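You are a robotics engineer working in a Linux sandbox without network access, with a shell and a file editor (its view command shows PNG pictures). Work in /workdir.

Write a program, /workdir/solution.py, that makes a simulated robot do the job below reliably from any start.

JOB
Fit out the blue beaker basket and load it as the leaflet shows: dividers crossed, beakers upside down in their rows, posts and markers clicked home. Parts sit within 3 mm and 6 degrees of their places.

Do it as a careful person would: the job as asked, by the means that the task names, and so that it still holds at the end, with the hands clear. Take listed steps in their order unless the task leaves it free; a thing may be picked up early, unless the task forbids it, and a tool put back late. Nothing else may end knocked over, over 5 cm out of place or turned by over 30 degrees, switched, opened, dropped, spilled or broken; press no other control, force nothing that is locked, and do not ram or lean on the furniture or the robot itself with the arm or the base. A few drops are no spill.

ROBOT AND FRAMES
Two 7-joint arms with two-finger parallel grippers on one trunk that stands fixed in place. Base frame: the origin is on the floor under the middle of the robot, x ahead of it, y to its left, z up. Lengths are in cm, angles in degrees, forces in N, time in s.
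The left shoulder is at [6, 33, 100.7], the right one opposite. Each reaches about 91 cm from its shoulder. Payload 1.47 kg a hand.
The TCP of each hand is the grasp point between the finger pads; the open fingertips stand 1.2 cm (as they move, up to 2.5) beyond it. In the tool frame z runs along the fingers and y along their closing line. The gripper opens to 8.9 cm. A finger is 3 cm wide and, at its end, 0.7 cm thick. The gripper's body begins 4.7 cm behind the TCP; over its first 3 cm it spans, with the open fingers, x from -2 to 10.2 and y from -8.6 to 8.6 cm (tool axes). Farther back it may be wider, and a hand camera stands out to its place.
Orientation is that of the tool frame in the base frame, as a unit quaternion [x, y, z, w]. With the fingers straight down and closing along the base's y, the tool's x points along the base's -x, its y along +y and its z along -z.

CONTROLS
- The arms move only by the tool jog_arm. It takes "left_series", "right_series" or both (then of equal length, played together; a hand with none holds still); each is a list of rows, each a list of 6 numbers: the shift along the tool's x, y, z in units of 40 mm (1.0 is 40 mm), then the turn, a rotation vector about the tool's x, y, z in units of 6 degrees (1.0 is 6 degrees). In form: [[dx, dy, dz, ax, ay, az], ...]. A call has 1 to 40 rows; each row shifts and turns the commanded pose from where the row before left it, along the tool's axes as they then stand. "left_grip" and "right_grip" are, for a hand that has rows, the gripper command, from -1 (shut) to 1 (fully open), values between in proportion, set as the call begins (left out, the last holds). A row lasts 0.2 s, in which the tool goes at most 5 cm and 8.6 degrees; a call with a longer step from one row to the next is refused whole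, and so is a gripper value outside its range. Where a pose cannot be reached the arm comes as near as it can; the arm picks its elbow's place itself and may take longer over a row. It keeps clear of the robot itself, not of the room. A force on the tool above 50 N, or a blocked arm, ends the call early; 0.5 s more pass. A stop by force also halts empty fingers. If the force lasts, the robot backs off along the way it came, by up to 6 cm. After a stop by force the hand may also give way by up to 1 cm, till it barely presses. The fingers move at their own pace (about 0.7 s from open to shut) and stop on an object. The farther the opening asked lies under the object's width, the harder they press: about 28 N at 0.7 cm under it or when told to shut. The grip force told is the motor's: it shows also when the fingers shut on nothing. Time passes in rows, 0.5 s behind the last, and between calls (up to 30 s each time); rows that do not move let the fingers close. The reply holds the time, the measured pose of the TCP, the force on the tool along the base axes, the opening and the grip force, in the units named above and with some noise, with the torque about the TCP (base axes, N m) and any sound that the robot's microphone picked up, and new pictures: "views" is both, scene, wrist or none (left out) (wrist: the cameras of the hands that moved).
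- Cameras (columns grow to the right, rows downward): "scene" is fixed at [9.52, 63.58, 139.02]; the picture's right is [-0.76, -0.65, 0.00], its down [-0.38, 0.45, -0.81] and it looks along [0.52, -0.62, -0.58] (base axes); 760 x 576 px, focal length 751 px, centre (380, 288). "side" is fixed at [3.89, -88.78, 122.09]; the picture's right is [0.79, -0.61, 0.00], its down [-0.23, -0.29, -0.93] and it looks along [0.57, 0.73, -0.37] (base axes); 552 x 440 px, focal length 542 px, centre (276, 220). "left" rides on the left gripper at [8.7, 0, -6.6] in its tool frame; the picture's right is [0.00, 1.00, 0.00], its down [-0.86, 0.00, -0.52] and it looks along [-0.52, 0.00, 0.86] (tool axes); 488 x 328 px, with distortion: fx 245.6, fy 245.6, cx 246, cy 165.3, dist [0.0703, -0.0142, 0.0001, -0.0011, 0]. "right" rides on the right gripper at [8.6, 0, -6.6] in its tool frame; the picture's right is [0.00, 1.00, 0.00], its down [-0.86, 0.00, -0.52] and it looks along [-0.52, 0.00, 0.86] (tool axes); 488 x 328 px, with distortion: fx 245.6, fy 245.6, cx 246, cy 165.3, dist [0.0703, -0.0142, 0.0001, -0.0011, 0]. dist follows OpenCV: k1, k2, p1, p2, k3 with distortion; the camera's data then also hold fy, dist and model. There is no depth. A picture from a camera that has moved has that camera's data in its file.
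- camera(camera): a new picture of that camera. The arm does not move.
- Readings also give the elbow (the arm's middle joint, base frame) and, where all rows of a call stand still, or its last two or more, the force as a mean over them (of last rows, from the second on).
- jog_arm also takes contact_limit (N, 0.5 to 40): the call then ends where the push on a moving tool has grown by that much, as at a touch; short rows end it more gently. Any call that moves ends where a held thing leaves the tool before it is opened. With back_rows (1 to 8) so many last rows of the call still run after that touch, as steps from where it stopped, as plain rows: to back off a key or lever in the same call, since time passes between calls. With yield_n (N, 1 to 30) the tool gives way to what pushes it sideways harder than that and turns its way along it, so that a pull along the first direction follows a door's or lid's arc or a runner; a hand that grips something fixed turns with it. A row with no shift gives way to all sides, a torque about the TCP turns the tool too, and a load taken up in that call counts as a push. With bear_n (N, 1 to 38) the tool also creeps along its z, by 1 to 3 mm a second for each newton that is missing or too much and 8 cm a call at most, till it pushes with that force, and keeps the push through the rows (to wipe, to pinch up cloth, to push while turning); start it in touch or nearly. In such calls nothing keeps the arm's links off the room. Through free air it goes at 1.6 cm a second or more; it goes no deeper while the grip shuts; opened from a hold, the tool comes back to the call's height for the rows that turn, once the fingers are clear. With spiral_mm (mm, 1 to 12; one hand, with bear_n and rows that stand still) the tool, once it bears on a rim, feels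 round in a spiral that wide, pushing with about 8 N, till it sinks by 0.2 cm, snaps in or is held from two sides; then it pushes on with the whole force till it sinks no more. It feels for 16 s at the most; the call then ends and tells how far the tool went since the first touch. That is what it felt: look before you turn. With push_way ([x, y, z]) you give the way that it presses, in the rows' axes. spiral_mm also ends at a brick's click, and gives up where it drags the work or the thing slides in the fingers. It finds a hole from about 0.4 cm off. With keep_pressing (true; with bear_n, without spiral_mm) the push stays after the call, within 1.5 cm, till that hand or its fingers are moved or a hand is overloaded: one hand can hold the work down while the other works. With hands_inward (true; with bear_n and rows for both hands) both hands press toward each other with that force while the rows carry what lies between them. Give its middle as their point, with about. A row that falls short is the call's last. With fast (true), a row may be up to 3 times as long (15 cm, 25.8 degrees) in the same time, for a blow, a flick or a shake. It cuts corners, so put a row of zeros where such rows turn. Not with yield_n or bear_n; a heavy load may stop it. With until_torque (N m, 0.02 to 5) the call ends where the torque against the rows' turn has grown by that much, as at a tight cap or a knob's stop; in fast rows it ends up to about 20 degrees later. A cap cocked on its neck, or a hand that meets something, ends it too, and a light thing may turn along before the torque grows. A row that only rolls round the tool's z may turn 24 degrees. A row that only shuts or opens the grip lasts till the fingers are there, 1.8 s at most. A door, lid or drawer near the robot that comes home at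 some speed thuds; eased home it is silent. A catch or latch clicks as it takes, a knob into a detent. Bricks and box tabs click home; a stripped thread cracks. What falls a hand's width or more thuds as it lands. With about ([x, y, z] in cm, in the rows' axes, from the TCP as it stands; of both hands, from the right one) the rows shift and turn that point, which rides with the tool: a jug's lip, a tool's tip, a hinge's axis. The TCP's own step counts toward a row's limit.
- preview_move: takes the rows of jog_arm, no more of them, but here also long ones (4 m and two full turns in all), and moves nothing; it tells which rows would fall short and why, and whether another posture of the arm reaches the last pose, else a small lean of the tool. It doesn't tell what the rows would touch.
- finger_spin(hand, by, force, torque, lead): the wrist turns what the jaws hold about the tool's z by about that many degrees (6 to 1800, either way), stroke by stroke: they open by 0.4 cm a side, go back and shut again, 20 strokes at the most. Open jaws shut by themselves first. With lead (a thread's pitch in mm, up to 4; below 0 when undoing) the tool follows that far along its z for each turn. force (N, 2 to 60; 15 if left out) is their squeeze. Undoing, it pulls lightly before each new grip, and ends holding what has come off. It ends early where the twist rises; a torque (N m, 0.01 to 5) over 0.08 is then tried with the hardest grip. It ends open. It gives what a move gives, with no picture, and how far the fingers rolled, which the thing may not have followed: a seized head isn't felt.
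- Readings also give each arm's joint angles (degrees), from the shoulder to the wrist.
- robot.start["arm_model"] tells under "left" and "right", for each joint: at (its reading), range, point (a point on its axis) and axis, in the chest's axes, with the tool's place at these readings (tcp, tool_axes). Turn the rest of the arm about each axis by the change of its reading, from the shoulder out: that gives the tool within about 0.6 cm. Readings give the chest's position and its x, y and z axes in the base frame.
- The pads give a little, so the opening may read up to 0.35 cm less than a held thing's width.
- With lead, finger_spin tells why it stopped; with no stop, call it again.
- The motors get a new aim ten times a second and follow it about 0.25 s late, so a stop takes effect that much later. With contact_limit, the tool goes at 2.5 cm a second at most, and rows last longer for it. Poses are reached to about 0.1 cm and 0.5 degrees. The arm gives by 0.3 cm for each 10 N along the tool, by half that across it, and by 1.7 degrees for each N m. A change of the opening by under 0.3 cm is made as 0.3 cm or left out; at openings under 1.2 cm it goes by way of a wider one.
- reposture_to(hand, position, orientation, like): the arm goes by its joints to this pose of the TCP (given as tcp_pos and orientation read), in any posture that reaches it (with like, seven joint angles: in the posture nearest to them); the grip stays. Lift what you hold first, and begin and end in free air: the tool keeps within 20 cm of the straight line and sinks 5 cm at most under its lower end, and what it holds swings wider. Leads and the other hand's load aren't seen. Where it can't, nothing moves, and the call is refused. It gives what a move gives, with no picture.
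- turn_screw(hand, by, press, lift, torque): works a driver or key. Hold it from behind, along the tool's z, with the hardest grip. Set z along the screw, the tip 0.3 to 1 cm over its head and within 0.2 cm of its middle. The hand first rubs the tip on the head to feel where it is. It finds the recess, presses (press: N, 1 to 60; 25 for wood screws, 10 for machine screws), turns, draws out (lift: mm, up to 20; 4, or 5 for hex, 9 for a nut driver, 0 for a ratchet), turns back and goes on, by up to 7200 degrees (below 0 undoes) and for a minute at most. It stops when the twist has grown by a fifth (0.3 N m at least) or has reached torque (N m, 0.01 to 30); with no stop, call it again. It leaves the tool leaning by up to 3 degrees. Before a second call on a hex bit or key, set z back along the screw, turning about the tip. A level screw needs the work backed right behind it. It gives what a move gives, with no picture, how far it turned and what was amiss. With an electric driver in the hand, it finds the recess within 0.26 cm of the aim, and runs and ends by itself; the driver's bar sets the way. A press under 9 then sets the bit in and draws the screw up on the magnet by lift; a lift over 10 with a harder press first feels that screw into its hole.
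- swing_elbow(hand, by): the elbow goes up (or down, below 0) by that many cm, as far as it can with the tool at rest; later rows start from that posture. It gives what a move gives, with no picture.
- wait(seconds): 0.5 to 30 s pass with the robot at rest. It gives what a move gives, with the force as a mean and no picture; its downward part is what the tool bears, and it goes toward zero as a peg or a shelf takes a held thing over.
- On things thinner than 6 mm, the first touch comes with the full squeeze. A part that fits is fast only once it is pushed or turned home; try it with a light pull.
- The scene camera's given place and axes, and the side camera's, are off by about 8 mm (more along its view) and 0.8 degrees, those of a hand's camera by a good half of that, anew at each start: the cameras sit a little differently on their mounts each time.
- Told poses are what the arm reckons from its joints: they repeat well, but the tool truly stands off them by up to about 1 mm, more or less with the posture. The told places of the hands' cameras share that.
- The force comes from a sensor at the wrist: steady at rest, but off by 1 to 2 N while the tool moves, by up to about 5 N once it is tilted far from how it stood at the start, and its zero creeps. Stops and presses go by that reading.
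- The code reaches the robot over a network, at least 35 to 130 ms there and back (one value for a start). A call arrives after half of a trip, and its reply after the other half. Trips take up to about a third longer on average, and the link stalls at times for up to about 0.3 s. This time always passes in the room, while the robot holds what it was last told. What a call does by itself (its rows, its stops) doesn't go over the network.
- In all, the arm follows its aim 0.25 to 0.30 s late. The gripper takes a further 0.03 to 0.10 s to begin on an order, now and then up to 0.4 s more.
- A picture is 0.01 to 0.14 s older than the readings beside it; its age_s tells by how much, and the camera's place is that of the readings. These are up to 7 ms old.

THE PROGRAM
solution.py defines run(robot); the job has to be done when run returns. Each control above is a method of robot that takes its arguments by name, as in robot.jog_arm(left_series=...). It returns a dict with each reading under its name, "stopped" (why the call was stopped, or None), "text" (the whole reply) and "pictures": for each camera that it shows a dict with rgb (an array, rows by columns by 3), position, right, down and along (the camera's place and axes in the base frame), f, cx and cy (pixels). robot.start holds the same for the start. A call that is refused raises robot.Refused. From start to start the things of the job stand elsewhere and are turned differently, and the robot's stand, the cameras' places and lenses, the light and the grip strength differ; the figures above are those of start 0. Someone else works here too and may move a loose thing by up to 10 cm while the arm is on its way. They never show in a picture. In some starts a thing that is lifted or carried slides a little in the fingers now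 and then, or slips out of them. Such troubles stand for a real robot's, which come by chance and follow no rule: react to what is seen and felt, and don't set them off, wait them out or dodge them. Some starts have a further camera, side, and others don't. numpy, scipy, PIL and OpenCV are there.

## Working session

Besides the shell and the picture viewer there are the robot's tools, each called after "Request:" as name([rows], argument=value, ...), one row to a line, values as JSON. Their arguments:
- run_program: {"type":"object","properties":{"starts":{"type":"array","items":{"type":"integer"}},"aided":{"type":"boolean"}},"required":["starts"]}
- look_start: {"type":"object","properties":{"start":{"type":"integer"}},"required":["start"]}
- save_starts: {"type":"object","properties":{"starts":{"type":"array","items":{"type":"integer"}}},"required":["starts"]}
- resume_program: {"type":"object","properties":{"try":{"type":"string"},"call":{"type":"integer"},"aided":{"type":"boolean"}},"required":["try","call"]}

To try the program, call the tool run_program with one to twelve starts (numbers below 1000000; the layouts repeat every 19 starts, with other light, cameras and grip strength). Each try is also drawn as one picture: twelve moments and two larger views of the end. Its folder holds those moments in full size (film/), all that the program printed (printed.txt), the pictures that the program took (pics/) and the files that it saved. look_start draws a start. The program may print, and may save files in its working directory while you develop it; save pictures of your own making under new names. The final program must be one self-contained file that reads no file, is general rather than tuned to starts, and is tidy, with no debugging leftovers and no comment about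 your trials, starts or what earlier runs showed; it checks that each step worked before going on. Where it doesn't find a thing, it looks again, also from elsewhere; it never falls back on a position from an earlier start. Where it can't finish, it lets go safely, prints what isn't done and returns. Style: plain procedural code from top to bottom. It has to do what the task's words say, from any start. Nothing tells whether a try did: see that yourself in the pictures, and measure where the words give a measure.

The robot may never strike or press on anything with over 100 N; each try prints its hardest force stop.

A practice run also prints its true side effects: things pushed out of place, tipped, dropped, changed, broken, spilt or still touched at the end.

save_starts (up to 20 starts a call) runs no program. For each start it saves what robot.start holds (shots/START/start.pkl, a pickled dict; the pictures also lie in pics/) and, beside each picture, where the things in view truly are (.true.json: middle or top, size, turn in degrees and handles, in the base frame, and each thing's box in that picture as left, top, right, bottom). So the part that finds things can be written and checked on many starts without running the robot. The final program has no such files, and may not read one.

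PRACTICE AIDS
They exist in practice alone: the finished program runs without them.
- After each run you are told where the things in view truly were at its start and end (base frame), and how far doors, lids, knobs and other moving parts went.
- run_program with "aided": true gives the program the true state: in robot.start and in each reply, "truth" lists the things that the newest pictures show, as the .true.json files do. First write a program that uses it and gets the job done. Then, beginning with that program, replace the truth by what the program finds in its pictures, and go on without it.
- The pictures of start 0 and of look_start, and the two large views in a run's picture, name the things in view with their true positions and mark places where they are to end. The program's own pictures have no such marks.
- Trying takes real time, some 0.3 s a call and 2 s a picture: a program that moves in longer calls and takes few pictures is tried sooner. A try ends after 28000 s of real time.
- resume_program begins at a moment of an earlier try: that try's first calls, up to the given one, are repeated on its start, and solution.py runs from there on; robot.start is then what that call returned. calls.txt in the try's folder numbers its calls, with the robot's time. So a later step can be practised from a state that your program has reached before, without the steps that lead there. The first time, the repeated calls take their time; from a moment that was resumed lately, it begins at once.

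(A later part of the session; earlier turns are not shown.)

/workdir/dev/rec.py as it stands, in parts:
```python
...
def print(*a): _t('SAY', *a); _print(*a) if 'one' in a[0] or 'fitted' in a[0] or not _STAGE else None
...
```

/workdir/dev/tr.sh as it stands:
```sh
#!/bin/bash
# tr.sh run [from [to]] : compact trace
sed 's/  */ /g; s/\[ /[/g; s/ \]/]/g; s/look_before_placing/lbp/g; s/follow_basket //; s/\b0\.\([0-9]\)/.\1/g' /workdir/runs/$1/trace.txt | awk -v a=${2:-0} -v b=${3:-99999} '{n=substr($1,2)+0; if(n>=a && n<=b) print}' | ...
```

Request:
run_program(starts=[184,154], aided=true)

```text
start 184: the program ran to its end; ended at 804 s after 512 calls; force stops 0; side effects: none; picture: runs/043_start184/film.png
truly, at the start (base frame, cm): beaker basket middle [51.8, 10.0, 76.2], turned -90.0 degrees; yellow divider middle [50.1, -24.7, 77.3], turned -96.0 degrees; white divider middle [46.1, -24.3, 77.3], turned -96.0 degrees; yellow divider middle [42.2, -23.9, 77.3], turned -96.0 degrees; white divider middle [38.2, -23.6, 77.3], turned -96.0 degrees; red beaker middle [57.6, 39.5, 79.2], turned 90.0 degrees; red beaker middle [48.4, 48.0, 79.2], turned 90.0 degrees; red beaker middle [66.8, 31.0, 79.2], turned 90.0 degrees; white beaker middle [48.4, 31.0, 78.7], turned 90.0 degrees; white beaker middle [66.8, 48.0, 78.7], turned 90.0 degrees; white beaker middle [57.6, 48.0, 78.7], turned 90.0 degrees; steel beaker middle [66.8, 39.5, 78.2], turned 90.0 degrees; steel beaker middle [57.6, 31.0, 78.2], turned 90.0 degrees; steel beaker middle [48.4, 39.5, 78.2], turned 90.0 degrees; stacking post middle [35.3, 50.3, 79.1], turned 99.0 degrees; stacking post middle [36.0, 46.1, 79.1], turned 99.0 degrees
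truly, at the end (base frame, cm): beaker basket middle [51.7, 9.8, 76.2], turned -90.0 degrees; yellow divider middle [52.1, 5.8, 77.2], turned 0.0 degrees; white divider middle [48.1, 9.8, 77.2], turned -89.0 degrees; yellow divider middle [52.1, 13.9, 77.2], turned 0.0 degrees; white divider middle [56.1, 9.9, 77.2], turned -89.0 degrees; red beaker middle [60.2, 1.9, 79.3], turned 52.0 degrees; red beaker middle [60.1, 10.0, 79.3], turned 51.0 degrees; red beaker middle [60.0, 18.1, 79.3], turned 81.0 degrees; white beaker middle [52.2, 1.7, 78.8], turned 61.0 degrees; white beaker middle [51.9, 17.8, 78.8], turned 61.0 degrees; white beaker middle [51.9, 9.8, 78.8], turned 51.0 degrees; steel beaker middle [43.9, 17.9, 78.3], turned 60.0 degrees; steel beaker middle [44.0, 1.8, 78.3], turned 54.0 degrees; steel beaker middle [44.0, 9.9, 78.3], turned 51.0 degrees; stacking post middle [65.3, -3.2, 80.5], turned 70.0 degrees; stacking post middle [38.8, 22.9, 80.5], turned 59.0 degrees
The basket is fitted out and loaded.
err mm 10012232211112--1
cpu 57 real 803 pics 69

start 154: the program ran to its end; ended at 808 s after 522 calls; force stops 0; side effects: none; picture: runs/043_start154/film.png
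truly, at the start (base frame, cm): beaker basket middle [56.8, 5.0, 76.2], turned -90.0 degrees; yellow divider middle [56.2, -31.9, 77.3], turned -90.0 degrees; white divider middle [52.2, -31.9, 77.3], turned -90.0 degrees; yellow divider middle [48.2, -31.9, 77.3], turned -90.0 degrees; white divider middle [44.2, -31.9, 77.3], turned -90.0 degrees; red beaker middle [62.6, 34.5, 79.2], turned 90.0 degrees; red beaker middle [53.4, 43.0, 79.2], turned 90.0 degrees; red beaker middle [71.8, 26.0, 79.2], turned 90.0 degrees; white beaker middle [53.4, 26.0, 78.7], turned 90.0 degrees; white beaker middle [71.8, 43.0, 78.7], turned 90.0 degrees; white beaker middle [62.6, 43.0, 78.7], turned 90.0 degrees; steel beaker middle [71.8, 34.5, 78.2], turned 90.0 degrees; steel beaker middle [62.6, 26.0, 78.2], turned 90.0 degrees; steel beaker middle [53.4, 34.5, 78.2], turned 90.0 degrees; stacking post middle [44.0, 45.0, 79.1], turned 91.0 degrees; stacking post middle [44.1, 40.8, 79.1], turned 91.0 degrees
truly, at the end (base frame, cm): beaker basket middle [56.9, 4.8, 76.2], turned -90.0 degrees; yellow divider middle [57.2, 0.8, 77.2], turned 0.0 degrees; white divider middle [61.2, 4.8, 77.2], turned -90.0 degrees; yellow divider middle [57.2, 8.8, 77.2], turned 0.0 degrees; white divider middle [53.2, 4.8, 77.2], turned -90.0 degrees; red beaker middle [65.1, 5.0, 79.3], turned 60.0 degrees; red beaker middle [65.2, 12.8, 79.3], turned 60.0 degrees; red beaker middle [65.3, -3.2, 79.3], turned 60.0 degrees; white beaker middle [57.1, -3.2, 78.8], turned 61.0 degrees; white beaker middle [57.2, 12.8, 78.8], turned 61.0 degrees; white beaker middle [57.1, 4.9, 78.8], turned 50.0 degrees; steel beaker middle [49.1, 12.8, 78.3], turned 70.0 degrees; steel beaker middle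 [49.2, -3.2, 78.3], turned 60.0 degrees; steel beaker middle [49.1, 4.9, 78.3], turned 51.0 degrees; stacking post middle [70.4, -8.3, 80.5], turned 61.0 degrees; stacking post middle [44.0, 17.9, 80.5], turned 62.0 degrees
The basket is fitted out and loaded.
err mm 00001312211111--1
cpu 55 real 822 pics 70
```

```bash
cd /workdir; dev/tr.sh 043_start184 0 60 | head -20; dev/tr.sh 043_start154 0 60 | grep -n "post"; awk '{print $2,$4}' runs/041_start181/calls.txt | tail -190 | awk '{printf "%s:%.1f ", substr($2,1,3), $1-p; p=$1} END{print ""}' | fold -w 220; echo; grep -c . runs/041_start181/calls.txt runs/042_start181/calls.txt; grep "SEAT" runs/04[23]_*/trace.txt | grep snap | awk -F'F ' '{print $2}' | awk -F']' '{print $1}' | awk '{print $NF}' | sort -n | tr '\n' ' '
```

```text
[26 46s] pics survey [0, 1, 2, 3, 4, 5]
[26 46s] calibrate [52.09 10.01 73.99] .05 mismatch 2.2
[43 70s] pics survey [6, 7, 8, 9, 10]
[43 70s] upright red beaker 3 [48.4 48.1 74.4] [66.8 31. 74.4] [57.6 39.6 74.4]
[43 70s] upright white beaker 3 [57.6 48.1 74.4] [48.4 31. 74.5] [66.8 48.1 74.4]
[43 70s] upright steel beaker 3 [57.6 31. 74.5] [66.8 39.6 74.4] [48.4 39.6 74.4]
[43 70s] upright post 4 [37.2 37.8 74.6]
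[54 102s] pics look_around [11, 12, 13]
[54 102s] upright post 3 [36.6 42. 74.6] [36. 46.1 74.6] [35.3 50.3 74.6]
[54 102s] upright yellow divider 2 [50.1 -24.7 74.6] [42.1 -23.9 74.7]
[54 102s] upright white divider 2 [46.1 -24.3 74.7] [38.1 -23.6 74.7]
[54 102s] upright orange marker 1 [33.2 14.4 74.1]
[54 102s] upright green marker 1 [41. 29.1 74.6]
[54 102s] fit settle orange marker q .72 [-0. -0. -0. 0. 0. -.18] 
[54 102s] settled [33.19 14.44 75.15] [0. 0. 1.] 
[54 102s] fit settle green marker q .87 [0. -0. .01 0. 0. .72] 
[54 102s] settled [40.96 29.08 75.73] [0. 0. 1.] 
[54 102s] WORK white divider 1
[54 102s] TAKE white divider right tilt 0->0 yaw -96->-90 w .3 cost 1.1(.0) from [38.1 -23.6 77.4] to [56.1 10. 74.5]
7:[43 70s] upright post 4 [44.1 36.6 74.6] [44.3 32.4 74.6] [44.1 40.8 74.6]
9:[54 101s] upright post 1 [44. 45. 74.6]
jog:528.0 pre:0.4 jog:1.4 jog:3.9 jog:1.2 cam:0.1 jog:1.2 jog:2.9 jog:1.9 jog:1.1 jog:1.7 jog:1.1 jog:1.4 cam:0.2 jog:2.6 pre:0.1 jog:0.9 jog:3.9 pre:0.1 cam:0.1 jog:4.3 jog:1.1 jog:1.6 pre:0.3 jog:0.9 jog:1.3 jog:5.8 jo
g:1.0 jog:0.9 cam:0.1 jog:1.0 jog:2.6 jog:1.3 pre:0.2 cam:0.2 jog:1.1 jog:2.2 jog:1.4 pre:0.2 cam:0.1 pre:0.2 jog:8.7 cam:0.1 pre:0.3 jog:3.8 jog:1.1 jog:3.1 jog:1.5 jog:1.5 jog:1.4 jog:1.5 jog:1.5 jog:1.0 jog:1.6 jog:1.
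1 pre:0.2 jog:1.1 jog:3.8 jog:0.8 pre:0.2 cam:0.1 jog:4.1 jog:1.4 jog:1.8 pre:0.2 jog:0.9 jog:3.9 cam:0.1 jog:1.2 jog:3.3 jog:1.4 jog:1.5 jog:1.4 jog:1.5 jog:2.0 jog:2.3 jog:1.4 jog:1.0 pre:0.2 jog:0.9 jog:3.8 pre:0.2 ca
m:0.1 jog:4.1 jog:1.3 jog:1.7 pre:0.2 jog:0.9 jog:0.8 jog:3.9 jog:0.8 cam:0.2 jog:1.1 jog:3.3 jog:1.4 jog:1.5 jog:1.5 jog:1.2 jog:1.1 jog:1.5 jog:0.9 pre:0.1 jog:0.9 jog:5.5 pre:0.1 cam:0.1 jog:4.1 jog:1.2 jog:1.7 pre:0.
2 jog:0.8 jog:2.3 cam:0.1 jog:1.2 jog:3.0 jog:1.5 jog:1.5 jog:1.4 jog:1.1 jog:1.1 jog:1.4 jog:5.8 pre:0.1 jog:0.9 jog:0.8 jog:3.9 jog:1.0 pre:0.1 cam:0.2 jog:4.1 jog:1.0 jog:1.9 pre:0.2 jog:0.8 jog:3.9 cam:0.1 jog:1.1 jo
g:3.2 jog:1.5 jog:1.4 jog:1.5 jog:1.5 jog:0.9 jog:1.1 jog:1.5 jog:7.7 pre:0.1 jog:1.1 jog:2.3 jog:1.1 pre:0.1 cam:0.1 jog:4.1 jog:1.3 jog:1.6 pre:0.2 jog:2.2 cam:0.1 jog:1.4 jog:3.2 jog:1.5 pre:0.1 cam:0.1 jog:1.1 jog:3.
3 jog:1.5 jog:1.4 jog:1.1 jog:1.1 jog:1.4 pre:0.2 jog:1.1 jog:3.9 pre:0.1 jog:8.7 jog:3.9 cam:0.1 pre:0.1 jog:5.5 cam:0.1 pre:0.2 jog:5.5 pre:0.1 jog:7.1 cam:0.1 pre:0.2 jog:4.6 cam:0.1 pre:1.4 jog:6.3 

runs/041_start181/calls.txt:517
runs/042_start181/calls.txt:526
0.3 0.3 0.5 14.9 15.7 15.9 16.1 16.2 16.3 16.3 16.7 16.8 17.1 17.3 17.4 17.7 17.9 18. 18.1 18.6 18.9 19. 19.4 19.9 20.7 20.7 20.9 21.1 21.6 22.2 22.3 
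```

View /workdir/runs/043_start184/film.png

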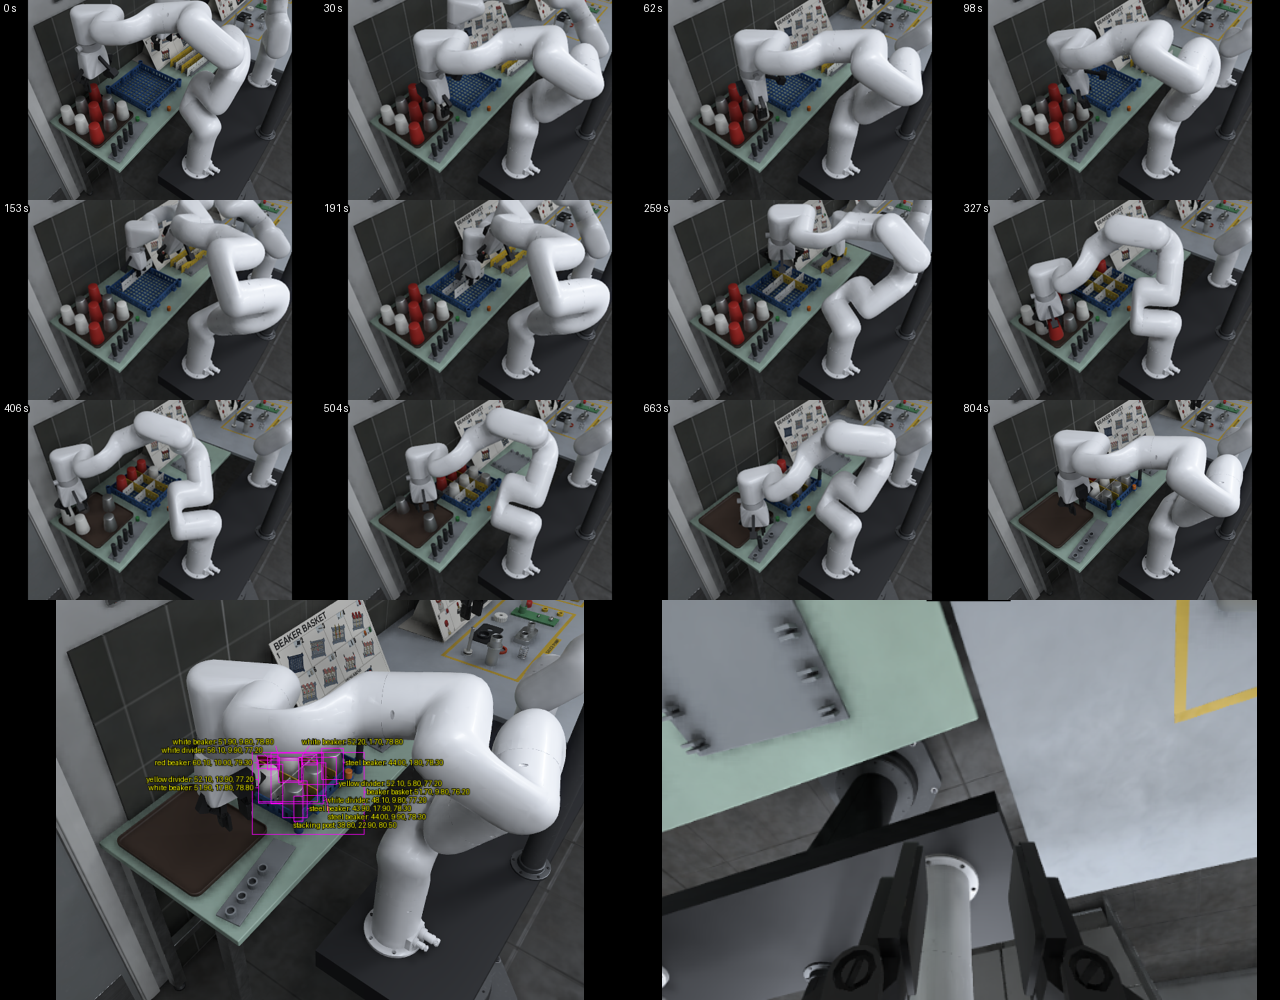

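```bash
cd /workdir; awk '{printf "%s %s %.1f\n", $1, $4, $2-p; p=$2}' runs/041_start181/calls.txt | sed -n 385,412p | tr '\n' ';'; echo; dev/tr.sh 042_start181 | grep -A12 "TAKE post" | sed -n 14,40p; cat > solution.py <<'E'
def run(robot):
    print(robot.start["text"][:1500])
E
```

```text
385 jog_arm 3.8;386 jog_arm 0.8;387 preview_move 0.2;388 camera 0.1;389 jog_arm 4.1;390 jog_arm 1.4;391 jog_arm 1.8;392 preview_move 0.2;393 jog_arm 0.9;394 jog_arm 3.9;395 camera 0.1;396 jog_arm 1.2;397 jog_arm 3.3;398 jog_arm 1.4;399 jog_arm 1.5;400 jog_arm 1.4;401 jog_arm 1.5;402 jog_arm 2.0;403 jog_arm 2.3;404 jog_arm 1.4;405 jog_arm 1.0;406 preview_move 0.2;407 jog_arm 0.9;408 jog_arm 3.8;409 preview_move 0.2;410 camera 0.1;411 jog_arm 4.1;412 jog_arm 1.3;
--
[372 583s] TAKE post left tilt 5->5 yaw -70->-59 w 1.9 cost .6(.0) from [48.2 37.4 79.1] to [75.2 23.2 76.]
[379 590s] pic 53 left take
[379 590s] fit take post q .86 [.02 .06 0. 0. 0. -0.] 
[381 596s] grip l 1.88 27.9
[386 603s] pic 54 left lbp
[386 603s] fit basket q .77 [-0. .03 0. 0. 0. -.08] T [-.03 -.13 .02] tilt 0/0
[386 603s] fit measure_in_hand post q .67 [-.01 .02 -.04 .15 .23 -0.] 
[387 604s] glide lead l 4 err [.04 -.01 -.15] F [-.3 -.1 -.4] w 1.88
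[388 606s] glide lead l 10 STOP err [.06 -.03 1.92] F [-.6 .2 -.6] w 1.88
[388 606s] SEAT False off [.04 -.02 2.22] F [-.6 .2 -.6] []
[391 608s] pic 55 left lbp
[391 608s] fit basket q .80 [-.03 -.02 0. 0. 0. -.12] T [-.06 -.14 .02] tilt 0/0
[391 608s] fit measure_in_hand post q .65 [0. -0. -0. -0. .02 0.] 
--
[400 622s] TAKE post left tilt 0->0 yaw -70->-120 w 1.9 cost .5(.0) from [48.3 41.6 79.1] to [49. -3.3 76.]
[406 628s] pic 56 left take
[406 628s] fit take post q .79 [.02 .07 0. 0. 0. -0.] 
[408 634s] grip l 1.88 27.9
[415 642s] pic 57 left lbp
[415 642s] fit basket q .74 [.08 -.12 0. 0. 0. -.04] T [.02 -.17 .02] tilt 0/0
[415 642s] fit measure_in_hand post q .67 [-.01 .01 -.08 .17 .19 -0.] 
[416 644s] glide lead l 4 err [-.02 -.11 -.02] F [-.4 0. -.5] w 1.88
[417 646s] glide lead l 10 STOP err [-.04 -.07 1.97] F [-.5 .2 -.5] w 1.88
[417 646s] SEAT False off [-0. -.04 2.27] F [-.5 .2 -.5] []
[420 647s] pic 58 left lbp
[420 647s] fit basket q .76 [0. -0. 0. 0. 0. 0.] T [.02 -.17 .02] tilt 0/0
```

Request:
resume_program(try="041_start181", call=403)

```text
start 181: the program ran to its end; ended at 643 s after 0 calls; force stops 0; side effects: none; picture: runs/044_start181/film.png
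truly, at the start (base frame, cm): beaker basket middle [61.8, 10.0, 76.2], turned -90.0 degrees; yellow divider middle [57.3, -19.5, 77.3], turned -82.0 degrees; white divider middle [53.3, -20.0, 77.3], turned -82.0 degrees; yellow divider middle [49.3, -20.6, 77.3], turned -82.0 degrees; white divider middle [45.4, -21.2, 77.3], turned -82.0 degrees; red beaker middle [67.6, 39.5, 79.2], turned 90.0 degrees; red beaker middle [58.4, 48.0, 79.2], turned 90.0 degrees; red beaker middle [76.8, 31.0, 79.2], turned 90.0 degrees; white beaker middle [58.4, 31.0, 78.7], turned 90.0 degrees; white beaker middle [76.8, 48.0, 78.7], turned 90.0 degrees; white beaker middle [67.6, 48.0, 78.7], turned 90.0 degrees; steel beaker middle [76.8, 39.5, 78.2], turned 90.0 degrees; steel beaker middle [67.6, 31.0, 78.2], turned 90.0 degrees; steel beaker middle [58.4, 39.5, 78.2], turned 90.0 degrees; stacking post middle [48.4, 50.1, 79.1], turned 89.0 degrees; stacking post middle [48.3, 45.9, 79.1], turned 89.0 degrees
truly, at the end (base frame, cm): beaker basket middle [61.8, 10.2, 76.2], turned -90.0 degrees; yellow divider middle [62.1, 6.2, 77.2], turned 0.0 degrees; white divider middle [66.1, 10.2, 77.2], turned -90.0 degrees; yellow divider middle [62.1, 14.2, 77.2], turned 0.0 degrees; white divider middle [58.1, 10.2, 77.2], turned -90.0 degrees; red beaker middle [70.2, 10.3, 79.3], turned 60.0 degrees; red beaker middle [70.2, 18.3, 79.3], turned 60.0 degrees; red beaker middle [70.3, 2.2, 79.3], turned 70.0 degrees; white beaker middle [62.1, 2.1, 78.8], turned 61.0 degrees; white beaker middle [62.1, 18.3, 78.8], turned 60.0 degrees; white beaker middle [62.3, 10.2, 78.8], turned 51.0 degrees; steel beaker middle [54.0, 18.2, 78.3], turned 70.0 degrees; steel beaker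 middle [54.1, 2.1, 78.3], turned 58.0 degrees; steel beaker middle [54.0, 10.2, 78.3], turned 60.0 degrees; stacking post middle [75.3, -2.9, 80.5], turned 31.0 degrees; stacking post middle [48.3, 45.9, 79.1], turned 89.0 degrees
clock: 643.4
left_tcp_pos: [75.21, 23.37, 83.53]
left_orientation: [0.421, 0.906, -0.018, 0.044]
left_ft_force: [-0.4, 0.1, -0.3]
left_mean force: [-0.57, 0.15, -0.4]
left_wrist_torque: [-0.04, -0.05, 0.02]
left_width: 3.16
left_grasp_force: 0.0
left_joint angles: [4.6, 51.3, 3.9, 63.6, 0.5, 60.9, 136.9]
left_elbow: [31.99, 30.5, 114.91]
right_tcp_pos: [33.05, -47.09, 104.89]
right_orientation: [-0.068, 0.998, -0.005, 0.002]
right_ft_force: [-0.8, -0.5, -0.1]
right_mean force: [-0.68, -0.36, -0.16]
right_wrist_torque: [0.06, -0.12, 0.01]
right_width: 2.2
right_grasp_force: 0.0
right_joint angles: [-47.9, -36.4, 15.3, 134.5, 8.8, 80.5, 135.3]
right_elbow: [-1.91, -22.19, 127.31]
left joints allow a turn about the tool's z of: [330.0, -50.0]
chest position: [0.02, 0.01, 100.7]
chest axes: [[1.0, 0.0, 0.0], [0.0, 1.0, 0.0], [0.0, 0.0, 1.0]]
```

```bash
cd /workdir; cat src/*.py > solution.py; dev/tr.sh 042_start181 372 470 | grep -v "pic\|fit basket" | head -70
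```

```text
[372 583s] done put None
[372 583s] WORK post 1
[372 583s] TAKE post left tilt 5->5 yaw -70->-59 w 1.9 cost .6(.0) from [48.2 37.4 79.1] to [75.2 23.2 76.]
[379 590s] fit take post q .86 [.02 .06 0. 0. 0. -0.] 
[381 596s] grip l 1.88 27.9
[386 603s] fit measure_in_hand post q .67 [-.01 .02 -.04 .15 .23 -0.] 
[387 604s] glide lead l 4 err [.04 -.01 -.15] F [-.3 -.1 -.4] w 1.88
[388 606s] glide lead l 10 STOP err [.06 -.03 1.92] F [-.6 .2 -.6] w 1.88
[388 606s] SEAT False off [.04 -.02 2.22] F [-.6 .2 -.6] []
[391 608s] fit measure_in_hand post q .65 [0. -0. -0. -0. .02 0.] 
[392 609s] glide lead l 4 err [-.02 .02 .01] F [-.2 .3 -.5] w 1.88
[393 613s] glide lead l 10 err [-.04 -.01 -.06] F [.6 1.8 -.7] w 1.88
[394 614s] glide click_home l err [-0. -.08 .27] F [-1.9 1.4 3.9] w 1.88
[395 616s] glide click_home l err [.06 -.12 .71] F [-2.1 1. 8.3] w 1.88
[396 617s] glide click_home l err [.13 -.14 1.15] F [-3.1 1.1 12.5] w 1.88
[397 618s] ! jog_arm {'heard': 'snap'}
[397 618s] glide click_home l err [.25 -.15 1.51] F [-3.7 1.1 16.1] w 1.88
[397 618s] SEAT True off [.11 .01 .01] F [-3.7 1.1 16.1] ['snap']
[400 622s] done put None
[400 622s] WORK post 1
[400 622s] TAKE post left tilt 0->0 yaw -70->-120 w 1.9 cost .5(.0) from [48.3 41.6 79.1] to [49. -3.3 76.]
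[406 628s] fit take post q .79 [.02 .07 0. 0. 0. -0.] 
[408 634s] grip l 1.88 27.9
[415 642s] fit measure_in_hand post q .67 [-.01 .01 -.08 .17 .19 -0.] 
[416 644s] glide lead l 4 err [-.02 -.11 -.02] F [-.4 0. -.5] w 1.88
[417 646s] glide lead l 10 STOP err [-.04 -.07 1.97] F [-.5 .2 -.5] w 1.88
[417 646s] SEAT False off [-0. -.04 2.27] F [-.5 .2 -.5] []
[420 647s] fit measure_in_hand post q .73 [-0. -.01 .03 -.04 .11 0.] 
[421 648s] glide lead l 4 err [-.03 -.1 0.] F [-.6 .2 -.6] w 1.88
[422 651s] glide lead l 10 STOP err [-.02 -.06 2.05] F [-1. .5 .1] w 1.88
[422 651s] SEAT False off [0. -.08 2.35] F [-1. .5 .1] []
[428 660s] fit measure_in_hand post q .79 [.06 .01 -.05 .05 .18 -0.] 
[431 665s] glide lead l 4 err [-.01 -.01 -.04] F [-.3 .2 -.5] w 1.88
[432 668s] glide lead l 10 err [.04 0. -.03] F [-.6 0. -.7] w 1.88
[433 669s] glide click_home l err [.09 -.04 .25] F [-1.3 1.6 3.6] w 1.88
[434 671s] glide click_home l err [.13 -.1 .69] F [-2. 2.7 9.5] w 1.88
[435 672s] ! jog_arm {'heard': 'snap'}
[435 672s] glide click_home l err [.12 -.2 1.04] F [-4.5 4.1 15.7] w 1.88
[435 672s] SEAT True off [-.01 -.09 -.01] F [-4.5 4.1 15.7] ['snap']
[438 676s] done put None
[438 676s] WORK post 1
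[438 676s] TAKE post left tilt 0->0 yaw -60->-90 w 1.9 cost .2(.0) from [48.4 45.8 79.1] to [49. 22.9 76.]
[444 683s] fit take post q .78 [.05 .03 0. 0. 0. 0.] T [.16 -.09 .03] tilt 0/0
[446 689s] grip l 1.88 27.6
[451 694s] fit measure_in_hand post q .63 [-.02 .02 -.15 .14 .26 -0.] T [.05 -.15 -.08] tilt 0/0
[452 695s] glide lead l 4 err [0. -.01 -.1] F [-.6 -.2 -.3] w 1.88
[453 699s] glide lead l 10 err [-.02 .04 -.04] F [-.3 -.1 -.5] w 1.88
[454 700s] glide click_home l err [.06 .04 .15] F [-.5 -.1 1.8] w 1.88
[455 702s] glide click_home l err [.08 .02 .57] F [-3.5 .2 11.8] w 1.88
[456 703s] ! jog_arm {'heard': 'snap'}
[456 703s] glide click_home l err [.13 -.02 .91] F [-5.6 1.6 17.7] w 1.88
[456 703s] SEAT True off [-.01 -0. -.14] F [-5.6 1.6 17.7] ['snap']
[459 707s] done put None
[459 707s] WORK orange marker 1
[459 707s] TAKE orange marker left tilt 10->10 yaw -140->-180 w 2.0 cost 2.1(.5) from [48.6 30.9 75.6] to [48.3 2.8 77.]
[467 717s] fit take orange marker q .75 [-.01 -.12 0. 0. 0. 0.] 
[469 723s] grip l 2.0 27.7
```

```bash
cd /workdir; python - <<'E'
import difflib,re
def rd(r):
    L=[l.split() for l in open(f'runs/{r}/calls.txt')]; p=0; out=[]
    for l in L: out.append((int(l[0]),l[3][:3],round(float(l[1])-p,1),float(l[1]))); p=float(l[1])
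    return out
a,b=rd('041_start181'),rd('042_start181')
sm=difflib.SequenceMatcher(None,[x[1] for x in a],[x[1] for x in b],autojunk=False)
for op,i1,i2,j1,j2 in sm.get_opcodes():
    if op=='equal':
        for x,y in zip(a[i1:i2],b[j1:j2]):
            if x[1]=='jog' and abs(x[2]-y[2])>1.2: print('  dur',x,y)
    else: print(op,[x[:3] for x in a[i1:i2]],[x[:3] for x in b[j1:j2]])
E
ls runs/041_start181/film; head -c 600 runs/041_start181/calls.txt
```

```text
insert [] [(61, 'jog', 0.9)]
delete [(167, 'jog', 0.9), (168, 'cam', 0.1), (169, 'jog', 1.2), (170, 'jog', 2.8), (171, 'jog', 1.8), (172, 'jog', 1.1), (173, 'jog', 1.4), (174, 'cam', 0.2), (175, 'jog', 1.1), (176, 'pre', 0.1), (177, 'jog', 4.0), (178, 'pre', 0.1), (179, 'cam', 0.2), (180, 'jog', 4.1), (181, 'jog', 1.8), (182, 'jog', 1.7), (183, 'pre', 0.2), (184, 'jog', 1.2), (185, 'jog', 4.0), (186, 'jog', 1.0)] []
insert [] [(200, 'jog', 3.8), (201, 'pre', 0.2), (202, 'cam', 0.1), (203, 'jog', 4.1), (204, 'jog', 1.6), (205, 'jog', 1.7), (206, 'pre', 0.2), (207, 'jog', 1.3), (208, 'jog', 3.9), (209, 'jog', 1.0), (210, 'cam', 0.1), (211, 'jog', 1.2), (212, 'jog', 2.8), (213, 'jog', 1.8), (214, 'jog', 1.1), (215, 'jog', 1.5), (216, 'cam', 0.1), (217, 'jog', 1.6), (218, 'pre', 0.2), (219, 'jog', 2.3), (220, 'pre', 0.1), (221, 'cam', 0.1), (222, 'jog', 4.1), (223, 'jog', 1.8), (224, 'jog', 1.6), (225, 'pre', 0.2), (226, 'jog', 1.1), (227, 'jog', 3.9), (228, 'jog', 0.9), (229, 'cam', 0.1), (230, 'jog', 1.1), (231, 'jog', 3.1), (232, 'jog', 1.7), (233, 'jog', 1.3), (234, 'jog', 1.4), (235, 'cam', 0.2), (236, 'jog', 1.5), (237, 'pre', 0.1), (238, 'jog', 0.8)]
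  dur (219, 'jog', 2.4, 364.1) (239, 'jog', 4.2, 389.7)
  dur (263, 'jog', 3.8, 430.7) (283, 'jog', 2.2, 453.6)
  dur (283, 'jog', 2.2, 461.2) (303, 'jog', 3.9, 483.1)
  dur (331, 'jog', 3.9, 533.7) (351, 'jog', 1.2, 552.4)
  dur (332, 'jog', 1.2, 534.9) (352, 'jog', 5.7, 558.1)
delete [(333, 'cam', 0.1)] []
  dur (335, 'jog', 2.9, 539.1) (354, 'jog', 0.9, 560.0)
delete [(336, 'jog', 1.9), (337, 'jog', 1.1), (338, 'jog', 1.7), (339, 'jog', 1.1), (340, 'jog', 1.4), (341, 'cam', 0.2), (342, 'jog', 2.6), (343, 'pre', 0.1), (344, 'jog', 0.9), (345, 'jog', 3.9), (346, 'pre', 0.1)] []
  dur (348, 'jog', 4.3, 558.5) (356, 'jog', 1.1, 561.2)
  dur (349, 'jog', 1.1, 559.6) (357, 'jog', 2.5, 563.7)
delete [(354, 'jog', 5.8), (355, 'jog', 1.0), (356, 'jog', 0.9)] []
delete [(358, 'jog', 1.0), (359, 'jog', 2.6), (360, 'jog', 1.3), (361, 'pre', 0.2), (362, 'cam', 0.2), (363, 'jog', 1.1), (364, 'jog', 2.2), (365, 'jog', 1.4), (366, 'pre', 0.2), (367, 'cam', 0.1), (368, 'pre', 0.2), (369, 'jog', 8.7), (370, 'cam', 0.1), (371, 'pre', 0.3)] []
  dur (372, 'jog', 3.8, 594.9) (363, 'jog', 1.3, 568.5)
  dur (373, 'jog', 1.1, 596.0) (364, 'jog', 3.3, 571.8)
  dur (374, 'jog', 3.1, 599.1) (365, 'jog', 1.5, 573.3)
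insert [] [(390, 'pre', 0.3), (391, 'cam', 0.2), (392, 'jog', 1.3), (393, 'jog', 3.3), (394, 'jog', 1.4)]
insert [] [(416, 'jog', 1.1), (417, 'jog', 2.2), (418, 'jog', 1.3), (419, 'pre', 0.2), (420, 'cam', 0.1), (421, 'jog', 1.1), (422, 'jog', 2.2), (423, 'jog', 1.3), (424, 'pre', 0.1), (425, 'cam', 0.1), (426, 'pre', 0.2), (427, 'jog', 7.1), (428, 'cam', 0.1), (429, 'pre', 0.3), (430, 'jog', 3.8)]
  dur (453, 'jog', 3.9, 719.2) (464, 'jog', 2.3, 716.3)
insert [] [(474, 'jog', 0.8)]
insert [] [(476, 'jog', 1.2)]
  dur (464, 'jog', 1.1, 733.6) (477, 'jog', 3.2, 735.2)
  dur (465, 'jog', 3.2, 736.8) (478, 'jog', 1.5, 736.7)
delete [(487, 'jog', 3.2), (488, 'jog', 1.5), (489, 'pre', 0.1), (490, 'cam', 0.1)] []
  dur (491, 'jog', 1.1, 775.6) (500, 'jog', 3.0, 772.4)
  dur (492, 'jog', 3.3, 778.9) (501, 'jog', 1.5, 773.9)
  dur (503, 'jog', 3.9, 803.3) (512, 'jog', 2.4, 796.9)
00_0s.png
01_28s.png
02_71s.png
03_124s.png
04_157s.png
05_198s.png
06_274s.png
07_341s.png
08_422s.png
09_524s.png
10_727s.png
11_835s.png
1 1.9 s preview_move
2 5.8 s jog_arm
3 8.0 s reposture_to
4 8.1 s preview_move
5 13.6 s jog_arm
6 14.9 s reposture_to
7 15.1 s preview_move
8 20.7 s jog_arm
9 20.9 s camera
10 21.0 s preview_move
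11 22.6 s jog_arm
12 22.7 s camera
13 22.9 s preview_move
14 28.3 s jog_arm
15 28.4 s camera
16 28.6 s preview_move
17 34.0 s jog_arm
18 34.2 s preview_move
19 38.0 s jog_arm
20 38.2 s camera
21 38.3 s preview_move
22 40.5 s jog_arm
23 40.7 s camera
24 40.9 s preview_move
25 44.7 s jog_arm
26 44.9 s camera
27 48.2 s preview_move
28 52.1 s jog_arm
29 52.2 s camera
30 52.4 s preview_move
31 56.3 s jog_a
```

```bash
cd /workdir; cat > solution.py <<'E'
def run(robot):
    print(robot.start["stopped"], robot.start["text"][:500])
E
```

```text
(no output)
```

Request:
resume_program(try="041_start181", call=402)

```text
start 181: the program ran to its end; ended at 641 s after 0 calls; force stops 0; side effects: corner post is still touched; picture: runs/045_start181/film.png
truly, at the start (base frame, cm): beaker basket middle [61.8, 10.0, 76.2], turned -90.0 degrees; yellow divider middle [57.3, -19.5, 77.3], turned -82.0 degrees; white divider middle [53.3, -20.0, 77.3], turned -82.0 degrees; yellow divider middle [49.3, -20.6, 77.3], turned -82.0 degrees; white divider middle [45.4, -21.2, 77.3], turned -82.0 degrees; red beaker middle [67.6, 39.5, 79.2], turned 90.0 degrees; red beaker middle [58.4, 48.0, 79.2], turned 90.0 degrees; red beaker middle [76.8, 31.0, 79.2], turned 90.0 degrees; white beaker middle [58.4, 31.0, 78.7], turned 90.0 degrees; white beaker middle [76.8, 48.0, 78.7], turned 90.0 degrees; white beaker middle [67.6, 48.0, 78.7], turned 90.0 degrees; steel beaker middle [76.8, 39.5, 78.2], turned 90.0 degrees; steel beaker middle [67.6, 31.0, 78.2], turned 90.0 degrees; steel beaker middle [58.4, 39.5, 78.2], turned 90.0 degrees; stacking post middle [48.4, 50.1, 79.1], turned 89.0 degrees; stacking post middle [48.3, 45.9, 79.1], turned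 89.0 degrees
truly, at the end (base frame, cm): beaker basket middle [61.8, 10.2, 76.2], turned -90.0 degrees; yellow divider middle [62.1, 6.2, 77.2], turned 0.0 degrees; white divider middle [66.1, 10.2, 77.2], turned -90.0 degrees; yellow divider middle [62.1, 14.2, 77.2], turned 0.0 degrees; white divider middle [58.1, 10.2, 77.2], turned -90.0 degrees; red beaker middle [70.2, 10.3, 79.3], turned 60.0 degrees; red beaker middle [70.2, 18.3, 79.3], turned 60.0 degrees; red beaker middle [70.3, 2.2, 79.3], turned 70.0 degrees; white beaker middle [62.1, 2.1, 78.8], turned 61.0 degrees; white beaker middle [62.1, 18.3, 78.8], turned 60.0 degrees; white beaker middle [62.3, 10.2, 78.8], turned 51.0 degrees; steel beaker middle [54.0, 18.2, 78.3], turned 70.0 degrees; steel beaker middle [54.1, 2.1, 78.3], turned 58.0 degrees; steel beaker middle [54.0, 10.2, 78.3], turned 60.0 degrees; stacking post middle [75.3, -2.9, 80.5], turned 31.0 degrees; stacking post middle [48.3, 45.9, 79.1], turned 89.0 degrees
None clock: 641.1
left_tcp_pos: [75.2, 23.37, 83.64]
left_orientation: [0.421, 0.906, -0.017, 0.045]
left_ft_force: [0.8, -0.3, -3.9]
left_wrist_torque: [-0.03, -0.11, 0.02]
left_width: 1.88
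left_grasp_force: 27.6
left_joint angles: [4.6, 51.1, 4.0, 63.8, 0.4, 60.8, 136.9]
left_elbow: [32.0, 30.6, 115.01]
right_tcp_pos: [33.03, -47.08, 104.9]
right_orientation: [-0.068, 0.998, -0.005, 0.002]
right_ft_force: [-0.7, -0.4, -0.1]
right_wrist_torque: [0.04, -0.1, 0.01]
right_width: 2.2
right_grasp_force:
```

```bash
cd /workdir; cat src/*.py > solution.py; python -m py_compile solution.py && awk 'length>120' solution.py; grep -n -i "truth\|open(\|pickle\|start [0-9]" solution.py; diff old/solution_final3.py solution.py; cp solution.py old/solution_final4.py; rm -rf old/src_final4; cp -r src old/src_final4
```

```text
160,162c160,162
< # The table's origin is its front left corner, the leaflet's the lower left corner of its page. That of the rack,
< # the tray and the holder lies amid the feet of the parts that wait on them. The wall includes its fittings and,
< # left of the table, a door's handle.
---
> # The table's origin is its front left corner; that of the leaflet and the shade behind it is the lower left corner
> # of its page. That of the rack, the tray and the holder lies amid the feet of the parts that wait on them. The wall
> # includes its fittings and, left of the table, a door's handle.
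174a175
>     "shade": [prism(((0, 0), (14.4, 27), (22, 27), (22, 0)), (-0.5, -42.4), 99)],
926,927c927,929
<     """Upright poses all over the table, at some height above it."""
<     centre = job["table"]["pose"] @ shift(TABLE_DEPTH / 2, -TABLE_LENGTH / 2, rise)
---
>     """Upright poses at some height all over the table, short of the dark wall behind it."""
>     depth = TABLE_DEPTH - 3
>     centre = job["table"]["pose"] @ shift(depth / 2, -TABLE_LENGTH / 2, rise)
929c931,937
<     return poses[np.abs(apply(inverse(centre), poses[:, :3, 3])[:, 0]) < TABLE_DEPTH / 2]
---
>     return poses[np.abs(apply(inverse(centre), poses[:, :3, 3])[:, 0]) < depth / 2]
> 
> 
> def in_shade(job, kind, points):
>     """Which points lie behind the leaflet, where the shadows would be taken for a dark part."""
>     shade = [new_thing("shade", thing["pose"]) for thing in job["things"] if thing["kind"] == "leaflet"]
>     return gaps(points, shade if kind == "post" else []) < 0
949c957
< def search_upright(job, kind, pictures, count, least, witnesses=0):
---
> def search_upright(job, kind, pictures, count, least, witnesses):
959c967,968
<     poses = poses[(suits.max(0) > 0.7) & (gaps(poses[:, :3, 3] + (0, 0, 0.8), solids) > (2.0 if turning else 0.5))]
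---
>     free = gaps(poses[:, :3, 3] + (0, 0, 0.8), solids) > (0.5 if kind in BEAKERS + MARKERS else 2.0)
>     poses = poses[(suits.max(0) > 0.7) & free & ~in_shade(job, kind, poses[:, :3, 3])]
1049a1059
>     votes[in_shade(job, kind, grid)] = 0
1074c1084
<         if gaps(apply(thing["pose"], body), job["things"]).min() > -0.5:
---
>         if gaps(apply(thing["pose"], body), job["things"]).min() > -0.5 and not in_shade(job, kind, position(thing)):
1543a1554,1561
> def find_posts(job, pictures):
>     """Dark posts hardly show against the floor: take the plain ones first, and look closer beside them for the rest."""
>     plain = search_upright(job, "post", pictures, missing(job, "post"), 0.55, 2)
>     if missing(job, "post"):
>         close = look_around(job, position(plain[0]), 34) if plain else []
>         search_upright(job, "post", pictures + close, missing(job, "post"), 0.35, 2)
> 
> 
1564c1582,1585
<                 search_upright(job, kind, pictures, missing(job, kind), 0.3)
---
>                 if kind == "post":
>                     find_posts(job, pictures)
>                 else:
>                     search_upright(job, kind, pictures, missing(job, kind), 0.3, 0)
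1716c1737,1738
<                 for thing in search_upright(job, kind, pictures, missing(job, kind), 0.5, 3):
---
>                 least = 0.35 if kind == "post" else 0.5
>                 for thing in search_upright(job, kind, pictures, missing(job, kind), least, 3):
```

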